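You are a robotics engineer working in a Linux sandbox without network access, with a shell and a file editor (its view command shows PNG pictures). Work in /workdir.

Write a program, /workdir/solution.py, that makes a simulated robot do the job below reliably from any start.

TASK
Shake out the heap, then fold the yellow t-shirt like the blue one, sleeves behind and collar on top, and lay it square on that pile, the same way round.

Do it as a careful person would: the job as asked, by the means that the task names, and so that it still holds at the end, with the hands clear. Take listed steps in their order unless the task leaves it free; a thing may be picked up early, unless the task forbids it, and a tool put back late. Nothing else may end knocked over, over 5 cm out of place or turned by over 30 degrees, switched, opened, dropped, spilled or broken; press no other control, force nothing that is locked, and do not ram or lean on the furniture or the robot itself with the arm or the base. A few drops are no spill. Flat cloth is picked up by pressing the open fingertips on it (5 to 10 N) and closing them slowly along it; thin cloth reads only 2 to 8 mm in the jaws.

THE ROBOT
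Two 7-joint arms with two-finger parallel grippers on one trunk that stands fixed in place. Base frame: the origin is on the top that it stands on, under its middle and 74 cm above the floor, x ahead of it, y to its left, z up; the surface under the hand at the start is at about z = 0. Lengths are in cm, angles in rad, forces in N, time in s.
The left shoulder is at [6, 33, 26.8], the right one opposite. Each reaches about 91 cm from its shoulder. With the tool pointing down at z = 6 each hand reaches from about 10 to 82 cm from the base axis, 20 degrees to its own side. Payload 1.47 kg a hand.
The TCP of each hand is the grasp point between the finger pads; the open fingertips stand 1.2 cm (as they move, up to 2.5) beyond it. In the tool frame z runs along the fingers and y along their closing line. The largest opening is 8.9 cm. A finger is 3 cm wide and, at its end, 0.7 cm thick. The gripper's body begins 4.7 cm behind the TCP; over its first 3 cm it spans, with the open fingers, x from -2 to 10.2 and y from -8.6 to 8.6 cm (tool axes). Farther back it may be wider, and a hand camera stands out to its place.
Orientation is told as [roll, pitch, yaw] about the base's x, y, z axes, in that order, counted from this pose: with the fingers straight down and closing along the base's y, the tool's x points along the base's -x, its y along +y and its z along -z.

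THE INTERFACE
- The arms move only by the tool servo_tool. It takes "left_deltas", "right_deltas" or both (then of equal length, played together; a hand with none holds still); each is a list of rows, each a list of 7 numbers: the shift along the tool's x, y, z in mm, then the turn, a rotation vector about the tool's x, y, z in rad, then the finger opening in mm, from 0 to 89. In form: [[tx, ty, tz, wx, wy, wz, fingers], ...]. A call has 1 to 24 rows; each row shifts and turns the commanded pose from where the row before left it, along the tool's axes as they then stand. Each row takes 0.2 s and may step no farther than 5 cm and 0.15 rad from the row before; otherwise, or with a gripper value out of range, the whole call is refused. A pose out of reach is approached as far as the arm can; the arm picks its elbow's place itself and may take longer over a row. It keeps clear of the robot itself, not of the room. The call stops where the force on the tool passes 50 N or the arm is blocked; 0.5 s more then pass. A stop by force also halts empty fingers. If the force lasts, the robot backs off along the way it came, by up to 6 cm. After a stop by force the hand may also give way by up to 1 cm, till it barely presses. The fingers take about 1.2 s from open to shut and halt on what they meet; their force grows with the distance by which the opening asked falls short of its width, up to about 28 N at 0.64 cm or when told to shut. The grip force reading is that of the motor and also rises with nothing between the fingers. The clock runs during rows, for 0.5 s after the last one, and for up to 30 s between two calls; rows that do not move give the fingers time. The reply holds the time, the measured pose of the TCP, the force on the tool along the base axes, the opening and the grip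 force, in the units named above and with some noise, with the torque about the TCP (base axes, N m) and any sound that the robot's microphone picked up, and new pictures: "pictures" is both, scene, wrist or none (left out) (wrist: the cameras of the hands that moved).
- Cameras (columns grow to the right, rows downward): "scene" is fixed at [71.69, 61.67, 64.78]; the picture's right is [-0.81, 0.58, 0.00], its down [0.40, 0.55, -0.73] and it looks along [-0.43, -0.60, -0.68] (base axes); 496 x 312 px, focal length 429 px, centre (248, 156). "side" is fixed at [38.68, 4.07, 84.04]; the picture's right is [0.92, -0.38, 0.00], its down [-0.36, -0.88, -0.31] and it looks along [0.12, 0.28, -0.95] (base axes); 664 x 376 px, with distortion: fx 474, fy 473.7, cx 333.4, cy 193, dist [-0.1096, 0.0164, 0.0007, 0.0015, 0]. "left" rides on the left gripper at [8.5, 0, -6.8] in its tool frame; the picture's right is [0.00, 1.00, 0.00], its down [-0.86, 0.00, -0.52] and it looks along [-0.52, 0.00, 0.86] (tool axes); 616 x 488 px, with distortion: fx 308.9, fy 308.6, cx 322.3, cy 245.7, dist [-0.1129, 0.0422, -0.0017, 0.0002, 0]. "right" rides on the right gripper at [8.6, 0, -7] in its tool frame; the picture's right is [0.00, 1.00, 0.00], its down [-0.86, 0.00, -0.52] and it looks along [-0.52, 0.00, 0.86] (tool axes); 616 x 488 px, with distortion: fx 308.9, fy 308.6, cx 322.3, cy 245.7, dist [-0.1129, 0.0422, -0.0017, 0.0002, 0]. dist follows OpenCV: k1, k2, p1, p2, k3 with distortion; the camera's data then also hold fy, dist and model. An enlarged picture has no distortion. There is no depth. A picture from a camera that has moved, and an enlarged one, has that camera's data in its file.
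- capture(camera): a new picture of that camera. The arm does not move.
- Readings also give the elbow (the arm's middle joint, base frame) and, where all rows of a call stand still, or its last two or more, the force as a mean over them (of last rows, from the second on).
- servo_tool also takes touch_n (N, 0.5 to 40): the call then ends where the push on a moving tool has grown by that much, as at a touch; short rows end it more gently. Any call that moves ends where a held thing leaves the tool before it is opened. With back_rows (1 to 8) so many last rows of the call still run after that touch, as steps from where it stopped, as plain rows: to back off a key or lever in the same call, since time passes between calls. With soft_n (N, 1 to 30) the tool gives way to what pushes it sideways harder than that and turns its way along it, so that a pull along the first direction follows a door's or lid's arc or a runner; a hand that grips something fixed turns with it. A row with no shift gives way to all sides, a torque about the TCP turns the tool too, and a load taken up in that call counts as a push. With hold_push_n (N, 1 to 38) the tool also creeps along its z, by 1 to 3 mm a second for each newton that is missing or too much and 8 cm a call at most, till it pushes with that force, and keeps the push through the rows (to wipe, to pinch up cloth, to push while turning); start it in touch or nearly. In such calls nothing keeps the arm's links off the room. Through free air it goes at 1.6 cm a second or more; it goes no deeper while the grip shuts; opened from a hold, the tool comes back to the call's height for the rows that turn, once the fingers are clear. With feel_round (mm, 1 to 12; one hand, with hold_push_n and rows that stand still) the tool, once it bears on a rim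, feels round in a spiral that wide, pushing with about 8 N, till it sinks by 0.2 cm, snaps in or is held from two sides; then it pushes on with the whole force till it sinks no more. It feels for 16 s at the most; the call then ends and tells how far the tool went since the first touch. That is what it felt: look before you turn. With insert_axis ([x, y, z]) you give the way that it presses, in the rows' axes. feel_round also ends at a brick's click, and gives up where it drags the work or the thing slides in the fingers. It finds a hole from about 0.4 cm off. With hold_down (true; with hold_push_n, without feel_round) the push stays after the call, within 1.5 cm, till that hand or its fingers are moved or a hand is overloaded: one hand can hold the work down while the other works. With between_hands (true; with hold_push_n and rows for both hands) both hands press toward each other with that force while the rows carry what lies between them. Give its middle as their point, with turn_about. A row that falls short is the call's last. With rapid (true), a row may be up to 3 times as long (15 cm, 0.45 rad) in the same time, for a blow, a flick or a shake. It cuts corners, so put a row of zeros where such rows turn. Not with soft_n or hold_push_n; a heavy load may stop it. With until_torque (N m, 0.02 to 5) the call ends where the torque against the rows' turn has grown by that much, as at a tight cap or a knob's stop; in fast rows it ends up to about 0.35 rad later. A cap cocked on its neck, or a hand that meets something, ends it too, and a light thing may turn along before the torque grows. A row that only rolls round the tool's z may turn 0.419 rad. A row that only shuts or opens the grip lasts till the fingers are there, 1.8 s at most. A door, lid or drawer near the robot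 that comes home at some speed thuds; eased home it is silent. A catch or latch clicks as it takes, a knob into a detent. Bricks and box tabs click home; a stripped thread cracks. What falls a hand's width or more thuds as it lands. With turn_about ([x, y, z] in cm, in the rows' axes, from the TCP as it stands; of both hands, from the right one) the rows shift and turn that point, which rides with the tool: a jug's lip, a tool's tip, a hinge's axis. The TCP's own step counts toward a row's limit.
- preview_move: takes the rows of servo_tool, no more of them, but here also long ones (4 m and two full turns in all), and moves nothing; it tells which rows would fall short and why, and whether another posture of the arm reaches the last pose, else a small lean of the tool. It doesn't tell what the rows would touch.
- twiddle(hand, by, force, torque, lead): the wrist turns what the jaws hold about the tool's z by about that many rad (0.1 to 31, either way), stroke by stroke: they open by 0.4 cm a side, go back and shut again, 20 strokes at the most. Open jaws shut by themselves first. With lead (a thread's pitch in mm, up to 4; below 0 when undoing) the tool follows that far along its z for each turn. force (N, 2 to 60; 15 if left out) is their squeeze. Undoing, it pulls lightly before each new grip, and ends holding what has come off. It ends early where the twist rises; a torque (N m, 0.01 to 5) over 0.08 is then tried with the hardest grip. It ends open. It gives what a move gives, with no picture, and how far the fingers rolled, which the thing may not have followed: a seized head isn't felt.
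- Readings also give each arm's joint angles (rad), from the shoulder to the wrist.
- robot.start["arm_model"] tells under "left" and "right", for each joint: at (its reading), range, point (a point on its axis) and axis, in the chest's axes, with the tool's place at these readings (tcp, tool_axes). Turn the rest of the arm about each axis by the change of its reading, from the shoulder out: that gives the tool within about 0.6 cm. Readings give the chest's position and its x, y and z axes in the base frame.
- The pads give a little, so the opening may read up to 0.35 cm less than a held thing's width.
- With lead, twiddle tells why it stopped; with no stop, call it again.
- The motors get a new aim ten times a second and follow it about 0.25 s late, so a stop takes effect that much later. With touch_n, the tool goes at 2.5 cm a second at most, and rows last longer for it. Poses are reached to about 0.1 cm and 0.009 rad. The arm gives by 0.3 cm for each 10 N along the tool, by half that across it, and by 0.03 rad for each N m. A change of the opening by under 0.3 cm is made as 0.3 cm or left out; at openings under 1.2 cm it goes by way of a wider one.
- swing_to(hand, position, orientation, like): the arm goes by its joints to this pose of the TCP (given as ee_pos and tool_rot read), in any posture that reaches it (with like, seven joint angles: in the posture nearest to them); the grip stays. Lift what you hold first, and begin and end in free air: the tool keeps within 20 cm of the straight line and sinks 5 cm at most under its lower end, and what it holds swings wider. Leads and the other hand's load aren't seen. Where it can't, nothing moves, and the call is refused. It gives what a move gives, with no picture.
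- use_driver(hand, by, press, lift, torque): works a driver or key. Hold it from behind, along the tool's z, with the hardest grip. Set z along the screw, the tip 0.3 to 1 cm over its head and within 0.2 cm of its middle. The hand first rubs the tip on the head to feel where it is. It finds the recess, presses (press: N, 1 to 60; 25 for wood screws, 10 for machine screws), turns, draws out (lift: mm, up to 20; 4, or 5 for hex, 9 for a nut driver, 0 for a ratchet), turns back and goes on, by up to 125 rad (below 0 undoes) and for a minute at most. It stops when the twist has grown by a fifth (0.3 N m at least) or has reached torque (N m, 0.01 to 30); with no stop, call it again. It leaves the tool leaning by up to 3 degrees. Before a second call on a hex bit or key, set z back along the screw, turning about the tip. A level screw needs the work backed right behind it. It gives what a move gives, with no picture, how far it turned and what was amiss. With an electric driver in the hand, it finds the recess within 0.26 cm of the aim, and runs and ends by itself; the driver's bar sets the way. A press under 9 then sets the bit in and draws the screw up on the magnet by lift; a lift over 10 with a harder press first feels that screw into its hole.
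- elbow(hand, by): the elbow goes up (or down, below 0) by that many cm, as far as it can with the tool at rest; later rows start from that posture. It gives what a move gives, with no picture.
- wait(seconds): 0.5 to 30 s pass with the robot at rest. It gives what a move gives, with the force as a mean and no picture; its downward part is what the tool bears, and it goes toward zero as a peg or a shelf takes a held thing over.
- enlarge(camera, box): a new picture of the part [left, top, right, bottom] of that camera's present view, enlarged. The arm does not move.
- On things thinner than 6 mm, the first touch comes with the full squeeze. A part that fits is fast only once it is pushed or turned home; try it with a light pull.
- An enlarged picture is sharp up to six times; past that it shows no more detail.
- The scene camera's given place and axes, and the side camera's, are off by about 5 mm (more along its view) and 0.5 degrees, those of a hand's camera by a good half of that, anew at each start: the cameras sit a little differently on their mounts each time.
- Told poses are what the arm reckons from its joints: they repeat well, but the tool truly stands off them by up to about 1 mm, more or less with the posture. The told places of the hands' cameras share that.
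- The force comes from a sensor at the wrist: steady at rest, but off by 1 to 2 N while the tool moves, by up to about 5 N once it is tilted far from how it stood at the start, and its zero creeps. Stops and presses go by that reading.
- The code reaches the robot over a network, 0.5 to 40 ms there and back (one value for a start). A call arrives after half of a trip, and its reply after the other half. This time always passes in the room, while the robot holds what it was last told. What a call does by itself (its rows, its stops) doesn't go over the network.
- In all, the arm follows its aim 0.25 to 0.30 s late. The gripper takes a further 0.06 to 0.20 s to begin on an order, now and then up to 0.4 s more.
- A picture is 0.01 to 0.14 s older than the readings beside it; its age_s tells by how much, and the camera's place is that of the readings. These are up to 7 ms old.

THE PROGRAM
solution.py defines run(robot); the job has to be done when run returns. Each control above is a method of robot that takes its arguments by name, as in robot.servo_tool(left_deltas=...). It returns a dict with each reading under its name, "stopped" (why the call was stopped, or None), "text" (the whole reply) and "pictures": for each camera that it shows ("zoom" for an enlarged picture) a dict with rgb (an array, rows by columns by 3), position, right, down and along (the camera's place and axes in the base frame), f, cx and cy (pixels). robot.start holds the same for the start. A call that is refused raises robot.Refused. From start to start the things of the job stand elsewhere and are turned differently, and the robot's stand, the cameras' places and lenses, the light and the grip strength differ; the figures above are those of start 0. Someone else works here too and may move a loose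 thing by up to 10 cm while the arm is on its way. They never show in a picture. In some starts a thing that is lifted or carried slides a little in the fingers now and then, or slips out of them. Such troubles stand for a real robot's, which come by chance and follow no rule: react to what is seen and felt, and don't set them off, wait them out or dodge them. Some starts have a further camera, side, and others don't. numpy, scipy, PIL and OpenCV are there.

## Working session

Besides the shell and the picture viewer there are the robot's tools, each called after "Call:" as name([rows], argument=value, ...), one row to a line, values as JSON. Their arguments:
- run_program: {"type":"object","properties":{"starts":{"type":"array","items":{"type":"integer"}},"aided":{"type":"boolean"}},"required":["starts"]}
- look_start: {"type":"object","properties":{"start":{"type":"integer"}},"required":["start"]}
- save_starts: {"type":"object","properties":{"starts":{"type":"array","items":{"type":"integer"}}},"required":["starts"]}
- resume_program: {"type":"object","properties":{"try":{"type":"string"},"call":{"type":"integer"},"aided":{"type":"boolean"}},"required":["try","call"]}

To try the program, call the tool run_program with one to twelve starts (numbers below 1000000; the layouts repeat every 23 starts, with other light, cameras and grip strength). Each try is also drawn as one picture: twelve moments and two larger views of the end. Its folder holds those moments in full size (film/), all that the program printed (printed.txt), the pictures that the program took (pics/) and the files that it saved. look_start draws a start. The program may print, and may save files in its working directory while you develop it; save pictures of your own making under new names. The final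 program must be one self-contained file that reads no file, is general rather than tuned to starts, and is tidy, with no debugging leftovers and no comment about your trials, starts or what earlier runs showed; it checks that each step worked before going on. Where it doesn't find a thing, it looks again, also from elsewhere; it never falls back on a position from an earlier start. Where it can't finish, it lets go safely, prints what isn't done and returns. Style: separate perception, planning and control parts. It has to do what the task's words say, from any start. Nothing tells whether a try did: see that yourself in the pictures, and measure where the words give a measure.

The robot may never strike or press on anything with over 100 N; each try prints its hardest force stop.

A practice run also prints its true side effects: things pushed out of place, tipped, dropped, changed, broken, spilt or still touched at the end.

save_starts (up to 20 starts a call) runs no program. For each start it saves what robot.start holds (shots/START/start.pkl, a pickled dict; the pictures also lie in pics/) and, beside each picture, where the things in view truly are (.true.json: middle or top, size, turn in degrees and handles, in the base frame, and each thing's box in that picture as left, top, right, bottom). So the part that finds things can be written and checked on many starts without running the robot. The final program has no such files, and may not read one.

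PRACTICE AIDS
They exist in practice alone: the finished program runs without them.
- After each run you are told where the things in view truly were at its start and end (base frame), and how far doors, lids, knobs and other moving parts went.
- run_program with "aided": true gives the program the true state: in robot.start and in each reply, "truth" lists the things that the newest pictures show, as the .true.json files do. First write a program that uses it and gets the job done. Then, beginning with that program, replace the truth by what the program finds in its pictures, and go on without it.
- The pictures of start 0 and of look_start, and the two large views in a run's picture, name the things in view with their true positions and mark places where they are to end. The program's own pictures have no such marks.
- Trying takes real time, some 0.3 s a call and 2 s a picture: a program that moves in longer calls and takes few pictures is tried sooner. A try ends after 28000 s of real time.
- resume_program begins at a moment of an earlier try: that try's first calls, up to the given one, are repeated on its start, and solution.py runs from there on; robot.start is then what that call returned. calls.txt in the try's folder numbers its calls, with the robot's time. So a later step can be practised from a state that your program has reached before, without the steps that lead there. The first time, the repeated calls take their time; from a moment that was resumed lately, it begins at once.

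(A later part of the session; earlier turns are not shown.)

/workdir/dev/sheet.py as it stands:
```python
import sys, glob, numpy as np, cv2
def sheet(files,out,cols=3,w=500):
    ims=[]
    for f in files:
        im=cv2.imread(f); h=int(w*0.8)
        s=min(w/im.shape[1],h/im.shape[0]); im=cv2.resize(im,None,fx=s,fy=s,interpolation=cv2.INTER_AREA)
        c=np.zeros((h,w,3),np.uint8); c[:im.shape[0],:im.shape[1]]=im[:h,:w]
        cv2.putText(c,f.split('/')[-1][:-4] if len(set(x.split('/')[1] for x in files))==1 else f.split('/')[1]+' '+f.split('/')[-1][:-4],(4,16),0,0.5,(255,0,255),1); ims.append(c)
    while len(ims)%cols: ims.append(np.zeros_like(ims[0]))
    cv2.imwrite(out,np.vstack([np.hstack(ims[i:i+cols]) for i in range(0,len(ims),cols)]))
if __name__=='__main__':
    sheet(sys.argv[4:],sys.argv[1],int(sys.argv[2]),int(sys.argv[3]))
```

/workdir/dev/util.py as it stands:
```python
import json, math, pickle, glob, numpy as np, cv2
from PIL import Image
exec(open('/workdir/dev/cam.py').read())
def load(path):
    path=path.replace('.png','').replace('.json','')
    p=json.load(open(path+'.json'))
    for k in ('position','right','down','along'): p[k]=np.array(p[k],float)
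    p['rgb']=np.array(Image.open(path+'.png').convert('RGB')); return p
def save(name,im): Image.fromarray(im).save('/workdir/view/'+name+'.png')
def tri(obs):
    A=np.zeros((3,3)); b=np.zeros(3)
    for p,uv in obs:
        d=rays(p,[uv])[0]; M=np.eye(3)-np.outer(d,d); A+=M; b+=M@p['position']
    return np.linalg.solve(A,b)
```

Call:
run_program(starts=[0,2,3,4,5,6,7,10,12,13,14,15])

```text
start 0: the program ran to its end; ended at 13 s after 8 calls; force stops 0; side effects: none; picture: runs/006_start0/film.png
truly, at the start (base frame, cm): yellow t-shirt middle [55.0, 26.9, 3.2], its own corners (two of the hem, then the upper outer ends) [[47.2, 27.6, 0.1], [54.4, 27.3, 0.1], [58.4, 16.3, 0.1], [50.8, 35.3, 0.1]], the middle of its top edge [63.0, 23.3, 0.5], 20% lying open
truly, at the end (base frame, cm): yellow t-shirt middle [55.0, 26.9, 3.2], its own corners (two of the hem, then the upper outer ends) [[47.2, 27.6, 0.1], [54.4, 27.3, 0.1], [58.4, 16.3, 0.1], [50.8, 35.3, 0.1]], the middle of its top edge [63.0, 23.3, 0.5], 20% lying open; folded blue t-shirt middle [26.9, -49.3, 3.1], turned -99.0 degrees; folded green t-shirt middle [27.1, -50.0, 1.0], turned -100.0 degrees; checked napkin middle [54.8, -50.4, 2.2], its own corners [[63.6, -44.7, 0.1], [57.5, -55.5, 0.1], [56.9, -58.0, 0.1], [44.1, -38.5, 0.1]], 26% lying open

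start 2: the program ran to its end; ended at 11 s after 8 calls; force stops 0; side effects: none; picture: runs/006_start2/film.png
truly, at the start (base frame, cm): yellow t-shirt middle [58.9, 17.8, 3.2], its own corners (two of the hem, then the upper outer ends) [[51.5, 14.8, 0.1], [58.1, 17.9, 0.1], [66.7, 10.0, 0.1], [51.2, 23.3, 0.1]], the middle of its top edge [67.6, 18.3, 0.5], 21% lying open
truly, at the end (base frame, cm): yellow t-shirt middle [58.9, 17.8, 3.2], its own corners (two of the hem, then the upper outer ends) [[51.5, 14.8, 0.1], [58.1, 17.9, 0.1], [66.7, 10.0, 0.1], [51.2, 23.3, 0.1]], the middle of its top edge [67.6, 18.3, 0.5], 21% lying open; folded blue t-shirt middle [28.2, -49.1, 3.1], turned -90.0 degrees; folded green t-shirt middle [28.5, -49.1, 1.0], turned -91.0 degrees; checked napkin middle [54.8, -50.4, 2.2], its own corners [[63.6, -44.7, 0.1], [57.5, -55.5, 0.1], [56.9, -58.0, 0.1], [44.1, -38.5, 0.1]], 26% lying open

start 3: the program ran to its end; ended at 13 s after 8 calls; force stops 0; side effects: none; picture: runs/006_start3/film.png
truly, at the start (base frame, cm): yellow t-shirt middle [59.3, 19.9, 3.2], its own corners (two of the hem, then the upper outer ends) [[51.7, 22.3, 0.1], [58.8, 20.5, 0.1], [60.5, 9.0, 0.1], [56.8, 29.1, 0.1]], the middle of its top edge [66.4, 14.9, 0.5], 21% lying open
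truly, at the end (base frame, cm): yellow t-shirt middle [59.3, 19.9, 3.2], its own corners (two of the hem, then the upper outer ends) [[51.7, 22.3, 0.1], [58.8, 20.5, 0.1], [60.5, 9.0, 0.1], [56.8, 29.1, 0.1]], the middle of its top edge [66.4, 14.9, 0.5], 21% lying open; folded blue t-shirt middle [28.4, -48.9, 3.1], turned -89.0 degrees; folded green t-shirt middle [28.7, -48.8, 1.0], turned -90.0 degrees; checked napkin middle [54.8, -50.4, 2.2], its own corners [[63.6, -44.7, 0.1], [57.5, -55.5, 0.1], [56.9, -58.0, 0.1], [44.1, -38.5, 0.1]], 26% lying open

start 4: the program ran to its end; ended at 12 s after 8 calls; force stops 0; side effects: none; picture: runs/006_start4/film.png
truly, at the start (base frame, cm): yellow t-shirt middle [65.7, 32.2, 3.2], its own corners (two of the hem, then the upper outer ends) [[57.8, 32.7, 0.1], [65.1, 32.6, 0.1], [69.4, 21.7, 0.1], [61.3, 40.5, 0.1]], the middle of its top edge [73.8, 28.8, 0.5], 21% lying open
truly, at the end (base frame, cm): yellow t-shirt middle [65.7, 32.2, 3.2], its own corners (two of the hem, then the upper outer ends) [[57.8, 32.7, 0.1], [65.1, 32.6, 0.1], [69.4, 21.7, 0.1], [61.3, 40.5, 0.1]], the middle of its top edge [73.8, 28.8, 0.5], 21% lying open; folded blue t-shirt middle [32.5, -45.1, 3.1], turned -86.0 degrees; folded green t-shirt middle [33.0, -44.8, 1.0], turned -87.0 degrees; checked napkin middle [59.8, -45.4, 2.2], its own corners [[68.6, -39.7, 0.1], [62.5, -50.5, 0.1], [61.9, -53.0, 0.1], [49.1, -33.5, 0.1]], 26% lying open

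start 5: the program ran to its end; ended at 12 s after 8 calls; force stops 0; side effects: none; picture: runs/006_start5/film.png
truly, at the start (base frame, cm): yellow t-shirt middle [64.4, 26.9, 3.2], its own corners (two of the hem, then the upper outer ends) [[56.7, 28.8, 0.1], [63.8, 27.4, 0.1], [66.1, 16.0, 0.1], [61.4, 35.9, 0.1]], the middle of its top edge [71.7, 22.2, 0.5], 21% lying open
truly, at the end (base frame, cm): yellow t-shirt middle [64.4, 26.9, 3.2], its own corners (two of the hem, then the upper outer ends) [[56.7, 28.8, 0.1], [63.8, 27.4, 0.1], [66.1, 16.0, 0.1], [61.4, 35.9, 0.1]], the middle of its top edge [71.7, 22.2, 0.5], 21% lying open; folded blue t-shirt middle [31.6, -44.6, 3.1], turned -92.0 degrees; folded green t-shirt middle [31.9, -44.8, 1.0], turned -93.0 degrees; checked napkin middle [59.8, -45.4, 2.2], its own corners [[68.7, -39.6, 0.1], [62.5, -50.5, 0.1], [61.9, -53.0, 0.1], [49.1, -33.5, 0.1]], 26% lying open

start 6: the program ran to its end; ended at 11 s after 8 calls; force stops 0; side effects: none; picture: runs/006_start6/film.png
truly, at the start (base frame, cm): yellow t-shirt middle [61.7, 38.1, 3.2], its own corners (two of the hem, then the upper outer ends) [[53.9, 37.4, 0.1], [61.1, 38.4, 0.1], [67.1, 28.4, 0.1], [56.0, 45.6, 0.1]], the middle of its top edge [70.2, 36.2, 0.5], 20% lying open
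truly, at the end (base frame, cm): yellow t-shirt middle [61.7, 38.1, 3.2], its own corners (two of the hem, then the upper outer ends) [[53.9, 37.4, 0.1], [61.1, 38.4, 0.1], [67.1, 28.4, 0.1], [56.0, 45.6, 0.1]], the middle of its top edge [70.2, 36.2, 0.5], 20% lying open; folded blue t-shirt middle [26.3, -39.6, 3.1], turned -93.0 degrees; folded green t-shirt middle [26.5, -39.9, 1.0], turned -94.0 degrees; checked napkin middle [54.8, -40.4, 2.2], its own corners [[63.6, -34.7, 0.1], [57.5, -45.5, 0.1], [56.9, -48.0, 0.1], [44.1, -28.5, 0.1]], 26% lying open

start 7: the program ran to its end; ended at 12 s after 8 calls; force stops 0; side effects: none; picture: runs/006_start7/film.png
truly, at the start (base frame, cm): yellow t-shirt middle [58.0, 17.6, 3.2], its own corners (two of the hem, then the upper outer ends) [[50.2, 19.4, 0.1], [57.4, 18.1, 0.1], [59.9, 6.7, 0.1], [54.9, 26.5, 0.1]], the middle of its top edge [65.3, 13.0, 0.5], 21% lying open
truly, at the end (base frame, cm): yellow t-shirt middle [58.0, 17.6, 3.2], its own corners (two of the hem, then the upper outer ends) [[50.2, 19.4, 0.1], [57.4, 18.1, 0.1], [59.9, 6.7, 0.1], [54.9, 26.5, 0.1]], the middle of its top edge [65.3, 13.0, 0.5], 21% lying open; folded blue t-shirt middle [28.7, -50.0, 3.1], turned -90.0 degrees; folded green t-shirt middle [29.0, -49.9, 1.0], turned -90.0 degrees; checked napkin middle [54.8, -50.4, 2.2], its own corners [[63.6, -44.7, 0.1], [57.5, -55.5, 0.1], [56.9, -58.0, 0.1], [44.1, -38.5, 0.1]], 26% lying open

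start 10: the program ran to its end; ended at 10 s after 8 calls; force stops 0; side effects: none; picture: runs/006_start10/film.png
truly, at the start (base frame, cm): yellow t-shirt middle [59.6, 22.4, 3.2], its own corners (two of the hem, then the upper outer ends) [[51.7, 22.2, 0.1], [59.0, 22.8, 0.1], [64.3, 12.4, 0.1], [54.4, 30.3, 0.1]], the middle of its top edge [67.9, 19.9, 0.5], 20% lying open
truly, at the end (base frame, cm): yellow t-shirt middle [59.6, 22.4, 3.2], its own corners (two of the hem, then the upper outer ends) [[51.7, 22.2, 0.1], [59.0, 22.8, 0.1], [64.3, 12.4, 0.1], [54.4, 30.3, 0.1]], the middle of its top edge [67.9, 19.9, 0.5], 20% lying open; folded blue t-shirt middle [27.4, -48.8, 3.1], turned -89.0 degrees; folded green t-shirt middle [27.9, -48.7, 1.0], turned -89.0 degrees; checked napkin middle [54.8, -50.4, 2.2], its own corners [[63.6, -44.7, 0.1], [57.5, -55.5, 0.1], [56.9, -58.0, 0.1], [44.1, -38.5, 0.1]], 26% lying open

start 12: the program ran to its end; ended at 12 s after 8 calls; force stops 0; side effects: none; picture: runs/006_start12/film.png
truly, at the start (base frame, cm): yellow t-shirt middle [63.8, 24.7, 3.2], its own corners (two of the hem, then the upper outer ends) [[55.9, 23.9, 0.1], [63.1, 25.0, 0.1], [69.1, 15.1, 0.1], [57.9, 32.2, 0.1]], the middle of its top edge [72.2, 22.8, 0.5], 21% lying open
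truly, at the end (base frame, cm): yellow t-shirt middle [63.8, 24.7, 3.2], its own corners (two of the hem, then the upper outer ends) [[55.9, 23.9, 0.1], [63.1, 25.0, 0.1], [69.1, 15.1, 0.1], [57.9, 32.2, 0.1]], the middle of its top edge [72.2, 22.8, 0.5], 21% lying open; folded blue t-shirt middle [32.1, -45.0, 3.1], turned -88.0 degrees; folded green t-shirt middle [32.6, -44.8, 1.0], turned -88.0 degrees; checked napkin middle [59.8, -45.4, 2.2], its own corners [[68.6, -39.7, 0.1], [62.5, -50.5, 0.1], [61.9, -53.0, 0.1], [49.1, -33.5, 0.1]], 26% lying open

start 13: the program ran to its end; ended at 10 s after 8 calls; force stops 0; side effects: none; picture: runs/006_start13/film.png
truly, at the start (base frame, cm): yellow t-shirt middle [56.2, 25.0, 3.2], its own corners (two of the hem, then the upper outer ends) [[48.3, 24.7, 0.1], [55.6, 25.4, 0.1], [61.0, 15.0, 0.1], [50.9, 32.8, 0.1]], the middle of its top edge [64.6, 22.6, 0.5], 21% lying open
truly, at the end (base frame, cm): yellow t-shirt middle [56.2, 25.0, 3.2], its own corners (two of the hem, then the upper outer ends) [[48.3, 24.7, 0.1], [55.6, 25.4, 0.1], [61.0, 15.0, 0.1], [50.9, 32.8, 0.1]], the middle of its top edge [64.6, 22.6, 0.5], 21% lying open; folded blue t-shirt middle [31.2, -43.4, 3.1], turned -93.0 degrees; folded green t-shirt middle [31.4, -43.7, 1.0], turned -94.0 degrees; checked napkin middle [59.8, -45.4, 2.2], its own corners [[68.6, -39.7, 0.1], [62.5, -50.5, 0.1], [61.9, -53.0, 0.1], [49.1, -33.5, 0.1]], 26% lying open

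start 14: the program ran to its end; ended at 11 s after 8 calls; force stops 0; side effects: none; picture: runs/006_start14/film.png
truly, at the start (base frame, cm): yellow t-shirt middle [59.1, 36.2, 3.2], its own corners (two of the hem, then the upper outer ends) [[51.7, 39.1, 0.1], [58.6, 36.8, 0.1], [59.5, 25.2, 0.1], [57.3, 45.5, 0.1]], the middle of its top edge [65.8, 30.7, 0.5], 21% lying open
truly, at the end (base frame, cm): yellow t-shirt middle [59.1, 36.2, 3.2], its own corners (two of the hem, then the upper outer ends) [[51.7, 39.1, 0.1], [58.6, 36.8, 0.1], [59.5, 25.2, 0.1], [57.3, 45.5, 0.1]], the middle of its top edge [65.8, 30.7, 0.5], 21% lying open; folded blue t-shirt middle [26.6, -34.0, 3.1], turned -85.0 degrees; folded green t-shirt middle [27.1, -33.6, 1.0], turned -86.0 degrees; checked napkin middle [54.8, -35.4, 2.2], its own corners [[63.7, -29.7, 0.1], [57.5, -40.5, 0.1], [56.9, -43.0, 0.1], [44.1, -23.5, 0.1]], 26% lying open

start 15: the program ran to its end; ended at 10 s after 8 calls; force stops 0; side effects: none; picture: runs/006_start15/film.png
truly, at the start (base frame, cm): yellow t-shirt middle [60.5, 18.3, 3.2], its own corners (two of the hem, then the upper outer ends) [[52.7, 16.8, 0.1], [59.8, 18.5, 0.1], [66.6, 9.1, 0.1], [54.0, 25.2, 0.1]], the middle of its top edge [69.1, 17.1, 0.5], 21% lying open
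truly, at the end (base frame, cm): yellow t-shirt middle [60.5, 18.3, 3.2], its own corners (two of the hem, then the upper outer ends) [[52.7, 16.8, 0.1], [59.8, 18.5, 0.1], [66.6, 9.1, 0.1], [54.0, 25.2, 0.1]], the middle of its top edge [69.1, 17.1, 0.5], 21% lying open; folded blue t-shirt middle [25.8, -49.6, 3.1], turned -78.0 degrees; folded green t-shirt middle [26.2, -48.9, 1.0], turned -79.0 degrees; checked napkin middle [54.8, -50.4, 2.2], its own corners [[63.7, -44.6, 0.1], [57.5, -55.5, 0.1], [56.9, -58.0, 0.1], [44.1, -38.5, 0.1]], 26% lying open
```

```bash
cd /workdir; cat runs/*6_start0/log.txt; grep -h STOP runs/006*/log.txt | cut -c1-250;  python3 dev/sheet.py view/a.png 4 400 $(for d in runs/006*; do ls $d/pics/*_right.png | sed -n 2p; done)
```

```text
file ok True /workdir/runs/006_start0
#1 servo 10  t=2.8 w=3 r p 35.9,-30.0,32.0 F -0.1,-0.1,-0.1 w 8.87 g 0 q 0.2,-0.6,-0.1,2.3,-0.1,1.4,-3.0 
#2 swing 0 {'hand': 'right'} t=6.3 w=7 r p 27.0,-42.0,30.2 F 0.2,0.1,-0.2 w 8.87 g 0 q -0.5,-1.3,-0.1,2.8,0.1,1.3,-0.5 
#3 swing 0 {'hand': 'left'} t=10.9 w=15 l p 30.8,10.0,45.3 F -0.1,0.3,0.1 w 8.87 g 0 q 0.8,-0.6,0.1,2.0,-0.2,1.5,0.9 
#4 pic left
#5 pic right
#6 servo 5  t=13.4 w=22 l p 39.2,22.7,31.0 F 0.2,-0.1,0.3 w 8.87 g 0 q 0.5,-1.0,-0.1,2.9,-0.8,0.7,0.9 | r p 34.1,-31.6,25.1 F -0.3,0.0,-0.3 w 8.87 g 0 q -0.5,-0.9,0.7,2.6,0.1,1.2,-0.0 
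#7 pic left
#8 pic right
```

```bash
cd /workdir; python3 dev/sheet.py view/a.png 6 260 $(for d in runs/006*; do ls $d/pics/*_right.png | sed -n 2p;  ls $d/pics/*_left.png | sed -n 2p; done)
```

```text
(no output)
```

View /workdir/view/a.png

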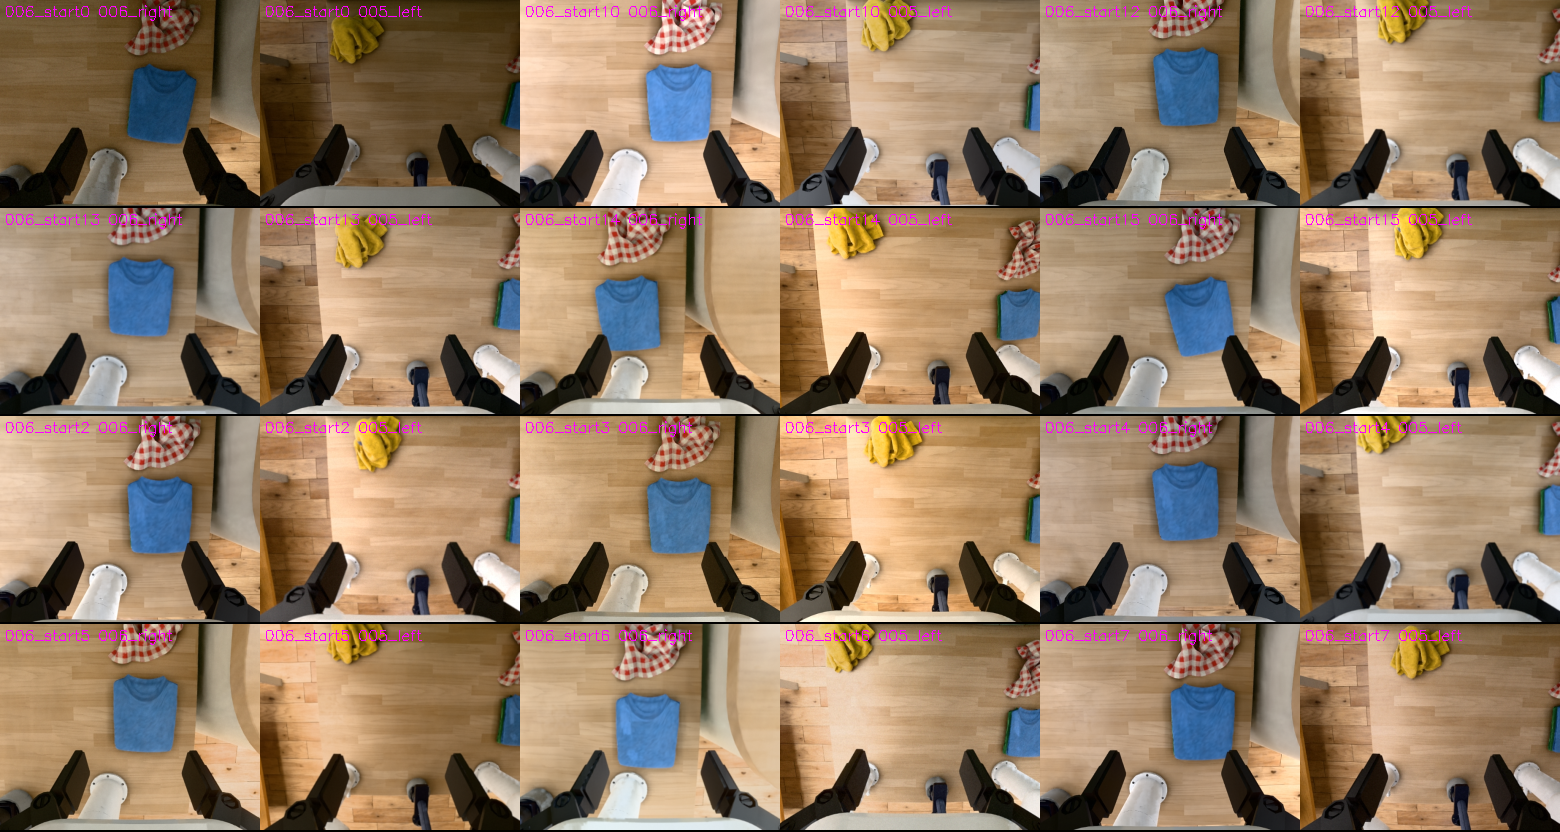

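```bash
cd /workdir; cat > dev/t.py <<'E'
import sys; sys.path.insert(0,'dev')
from util import *
fs=[sorted(glob.glob(d+'/pics/*_left.png'))[2] for d in sorted(glob.glob('runs/006*'))]+[f'shots/{i}/pics/000_left.png' for i in (1,9,11,16,17,18,19,20,21,22)]
ims=[]
for f in fs:
    im=cv2.GaussianBlur(np.array(Image.open(f).convert('RGB')).astype(np.float32),(0,0),1)+4
    R,G,B=im[...,0],im[...,1],im[...,2]
    s=((G-B)-(R-G))/(R+G+B)
    m=s>0.17
    m=cv2.erode(m.astype(np.uint8),np.ones((5,5)))>0
    w=(R>G)&(G>B)&(s<0.1)&(R>40)&(s>-0.05)
    print(f[5:20],'shirt',np.median(im[m],0).round(),np.percentile(s[m],[1,10,50]).round(2),'wood',np.median(im[w],0).round(),np.percentile(s[w],[50,90,99.5]).round(2))
    ims.append(cv2.resize(np.clip(s*700+50,0,255).astype(np.uint8),(260,206)))
ims+= [ims[0]*0]*2
save('a',np.vstack([np.hstack(ims[i:i+6]) for i in range(0,24,6)]))
E
python3 dev/t.py
```

```text
006_start0/pics shirt [56. 68. 40.] [0.17 0.18 0.21] wood [87. 66. 39.] [0.03 0.07 0.1 ]
006_start10/pic shirt [173. 141.  33.] [0.18 0.19 0.22] wood [199. 167. 136.] [-0.    0.01  0.08]
006_start12/pic shirt [169. 137.  32.] [0.18 0.19 0.22] wood [176. 145. 111.] [0.01 0.02 0.08]
006_start13/pic shirt [160. 125.  27.] [0.18 0.19 0.21] wood [172. 140. 106.] [0.   0.01 0.08]
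006_start14/pic shirt [176. 134.  20.] [0.18 0.19 0.21] wood [193. 153. 110.] [0.01 0.03 0.09]
006_start15/pic shirt [166. 132.  32.] [0.18 0.19 0.21] wood [178. 144. 111.] [0.   0.02 0.08]
006_start2/pics shirt [164. 126.  27.] [0.18 0.18 0.2 ] wood [174. 137. 103.] [-0.01  0.01  0.08]
006_start3/pics shirt [209. 159.  28.] [0.18 0.19 0.2 ] wood [223. 171. 118.] [0.02 0.05 0.1 ]
006_start4/pics shirt [168. 138.  33.] [0.18 0.2  0.22] wood [183. 154. 123.] [0.01 0.02 0.07]
006_start5/pics shirt [143. 109.  18.] [0.18 0.19 0.22] wood [166. 129.  89.] [0.01 0.03 0.09]
006_start6/pics shirt [170. 135.  28.] [0.18 0.19 0.21] wood [234. 194. 149.] [0.01 0.02 0.09]
006_start7/pics shirt [155. 120.  22.] [0.18 0.18 0.21] wood [176. 136. 102.] [-0.01  0.01  0.08]
/1/pics/000_lef shirt [178. 134.  25.] [0.18 0.18 0.19] wood [181. 137.  97.] [-0.01  0.01  0.09]
/9/pics/000_lef shirt [150. 113.  21.] [0.18 0.19 0.21] wood [175. 135.  93.] [0.01 0.03 0.08]
/11/pics/000_le shirt [55. 61. 11.] [0.17 0.18 0.19] wood [201. 148. 104.] [-0.02  0.    0.09]
numpy/_core/fromnumeric.py:3860: RuntimeWarning: Mean of empty slice.
  return _methods._mean(a, axis=axis, dtype=dtype,
numpy/_core/_methods.py:136: RuntimeWarning: invalid value encountered in divide
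  ret = um.true_divide(
Traceback (most recent call last):
  File "/workdir/dev/t.py", line 12, in <module>
    print(f[5:20],'shirt',np.median(im[m],0).round(),np.percentile(s[m],[1,10,50]).round(2),'wood',np.median(im[w],0).round(),np.percentile(s[w],[50,90,99.5]).round(2))
                                                     ~~~~~~~~~~~~~^^^^^^^^^^^^^^^^
IndexError: index -1 is out of bounds for axis 0 with size 0
```

View /workdir/view/a.png

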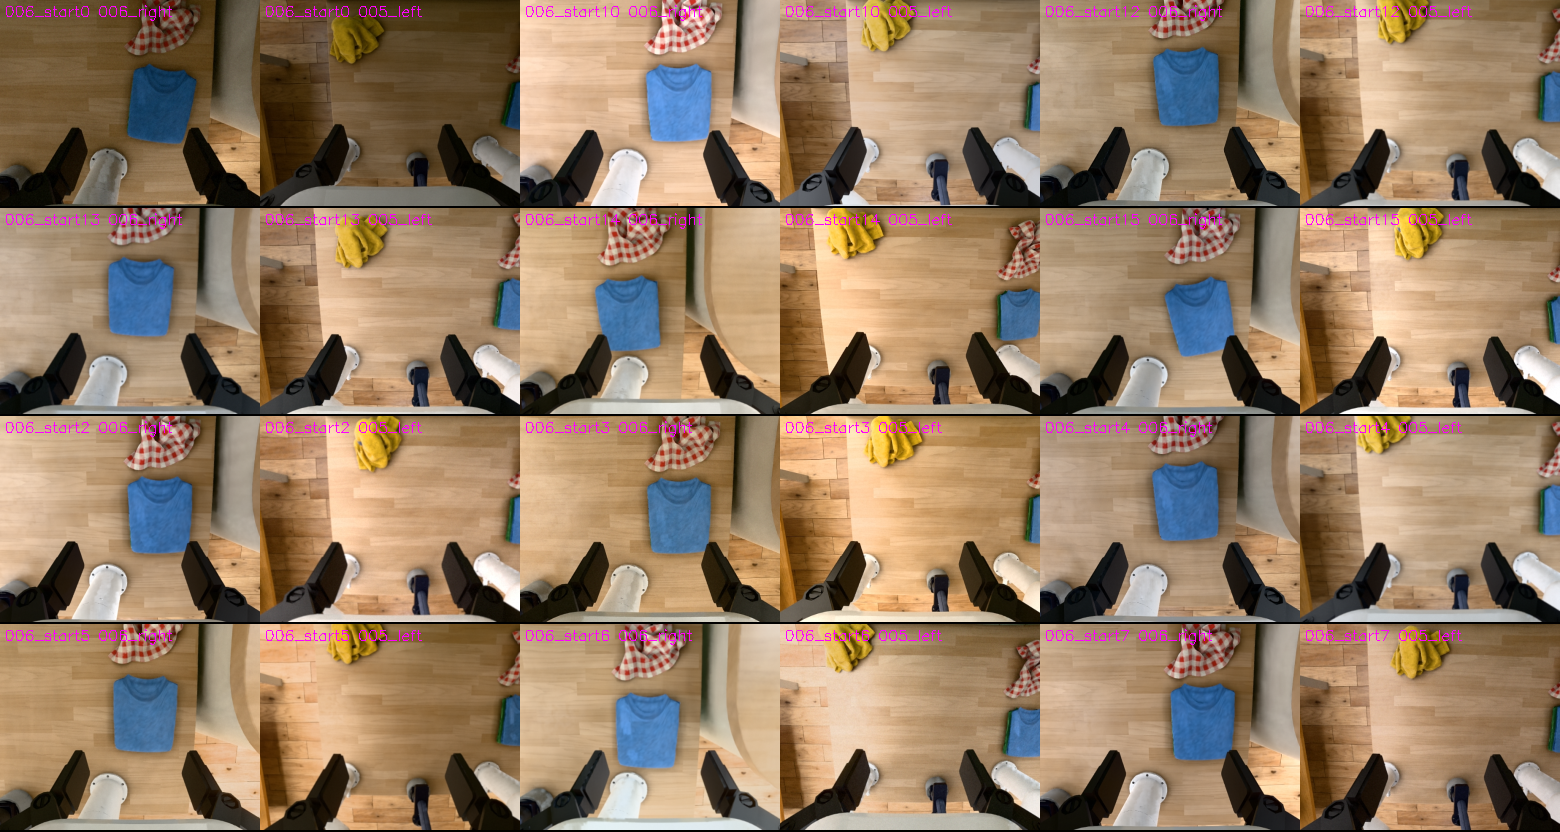

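```bash
cd /workdir; cat > dev/t.py <<'E'
import sys; sys.path.insert(0,'dev')
from util import *
fs=[sorted(glob.glob(d+'/pics/*_left.png'))[2] for d in sorted(glob.glob('runs/006*'))]+[f'shots/{i}/pics/000_left.png' for i in (1,9,11,16,17,18,19,20,21,22)]+['runs/005_start11/pics/036_left.png','runs/005_start11/pics/011_left.png']
ims=[]
for f in fs:
    im=cv2.GaussianBlur(np.array(Image.open(f).convert('RGB')).astype(np.float32),(0,0),1)+6
    R,G,B=im[...,0],im[...,1],im[...,2]
    s=(G-B)/(G+B)-1.5*np.abs(R-G)/(R+G)
    m=s>0.25
    m=cv2.erode(m.astype(np.uint8),np.ones((5,5)))>0
    w=(R>G)&(G>B)&(s<0.25)&(R>40)
    print(f[5:20],'shirt',np.percentile(s[m],[1,10,50]).round(2) if m.any() else None,'wood',np.percentile(s[w],[50,90,99]).round(2))
    ims.append(cv2.resize(np.clip(s*400+50,0,255).astype(np.uint8),(260,206)))
save('a',np.vstack([np.hstack(ims[i:i+6]) for i in range(0,24,6)]))
E
python3 dev/t.py
```

```text
006_start0/pics shirt [0.26 0.29 0.55] wood [0.05 0.2  0.24]
006_start10/pic shirt [0.27 0.31 0.41] wood [-0.02  0.01  0.21]
006_start12/pic shirt [0.29 0.35 0.44] wood [-0.01  0.04  0.2 ]
006_start13/pic shirt [0.28 0.31 0.4 ] wood [-0.02  0.02  0.16]
006_start14/pic shirt [0.27 0.3  0.44] wood [-0.    0.05  0.22]
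006_start15/pic shirt [0.28 0.34 0.42] wood [-0.02  0.06  0.21]
006_start2/pics shirt [0.29 0.34 0.42] wood [-0.04  0.03  0.19]
006_start3/pics shirt [0.27 0.3  0.41] wood [0.01 0.1  0.22]
006_start4/pics shirt [0.27 0.3  0.43] wood [-0.01  0.02  0.19]
006_start5/pics shirt [0.27 0.32 0.47] wood [-0.    0.07  0.21]
006_start6/pics shirt [0.27 0.32 0.42] wood [-0.01  0.02  0.18]
006_start7/pics shirt [0.28 0.31 0.41] wood [-0.03  0.03  0.2 ]
/1/pics/000_lef shirt [0.28 0.31 0.36] wood [-0.03  0.02  0.18]
/9/pics/000_lef shirt [0.28 0.32 0.43] wood [-0.01  0.05  0.18]
/11/pics/000_le shirt [0.27 0.31 0.37] wood [-0.05  0.01  0.2 ]
/16/pics/000_le shirt [0.26 0.27 0.34] wood [-0.05  0.    0.19]
/17/pics/000_le shirt [0.26 0.28 0.35] wood [-0.05 -0.03  0.21]
/18/pics/000_le shirt [0.26 0.29 0.37] wood [-0.    0.06  0.19]
/19/pics/000_le shirt [0.26 0.28 0.37] wood [-0.01  0.03  0.17]
/20/pics/000_le shirt [0.29 0.35 0.42] wood [-0.01  0.03  0.18]
/21/pics/000_le shirt [0.27 0.31 0.42] wood [0.   0.07 0.21]
/22/pics/000_le shirt [0.27 0.3  0.4 ] wood [-0.01  0.04  0.16]
005_start11/pic shirt [0.29 0.37 0.43] wood [-0.04  0.02  0.17]
005_start11/pic shirt [0.3  0.4  0.54] wood [-0.02  0.03  0.17]
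```

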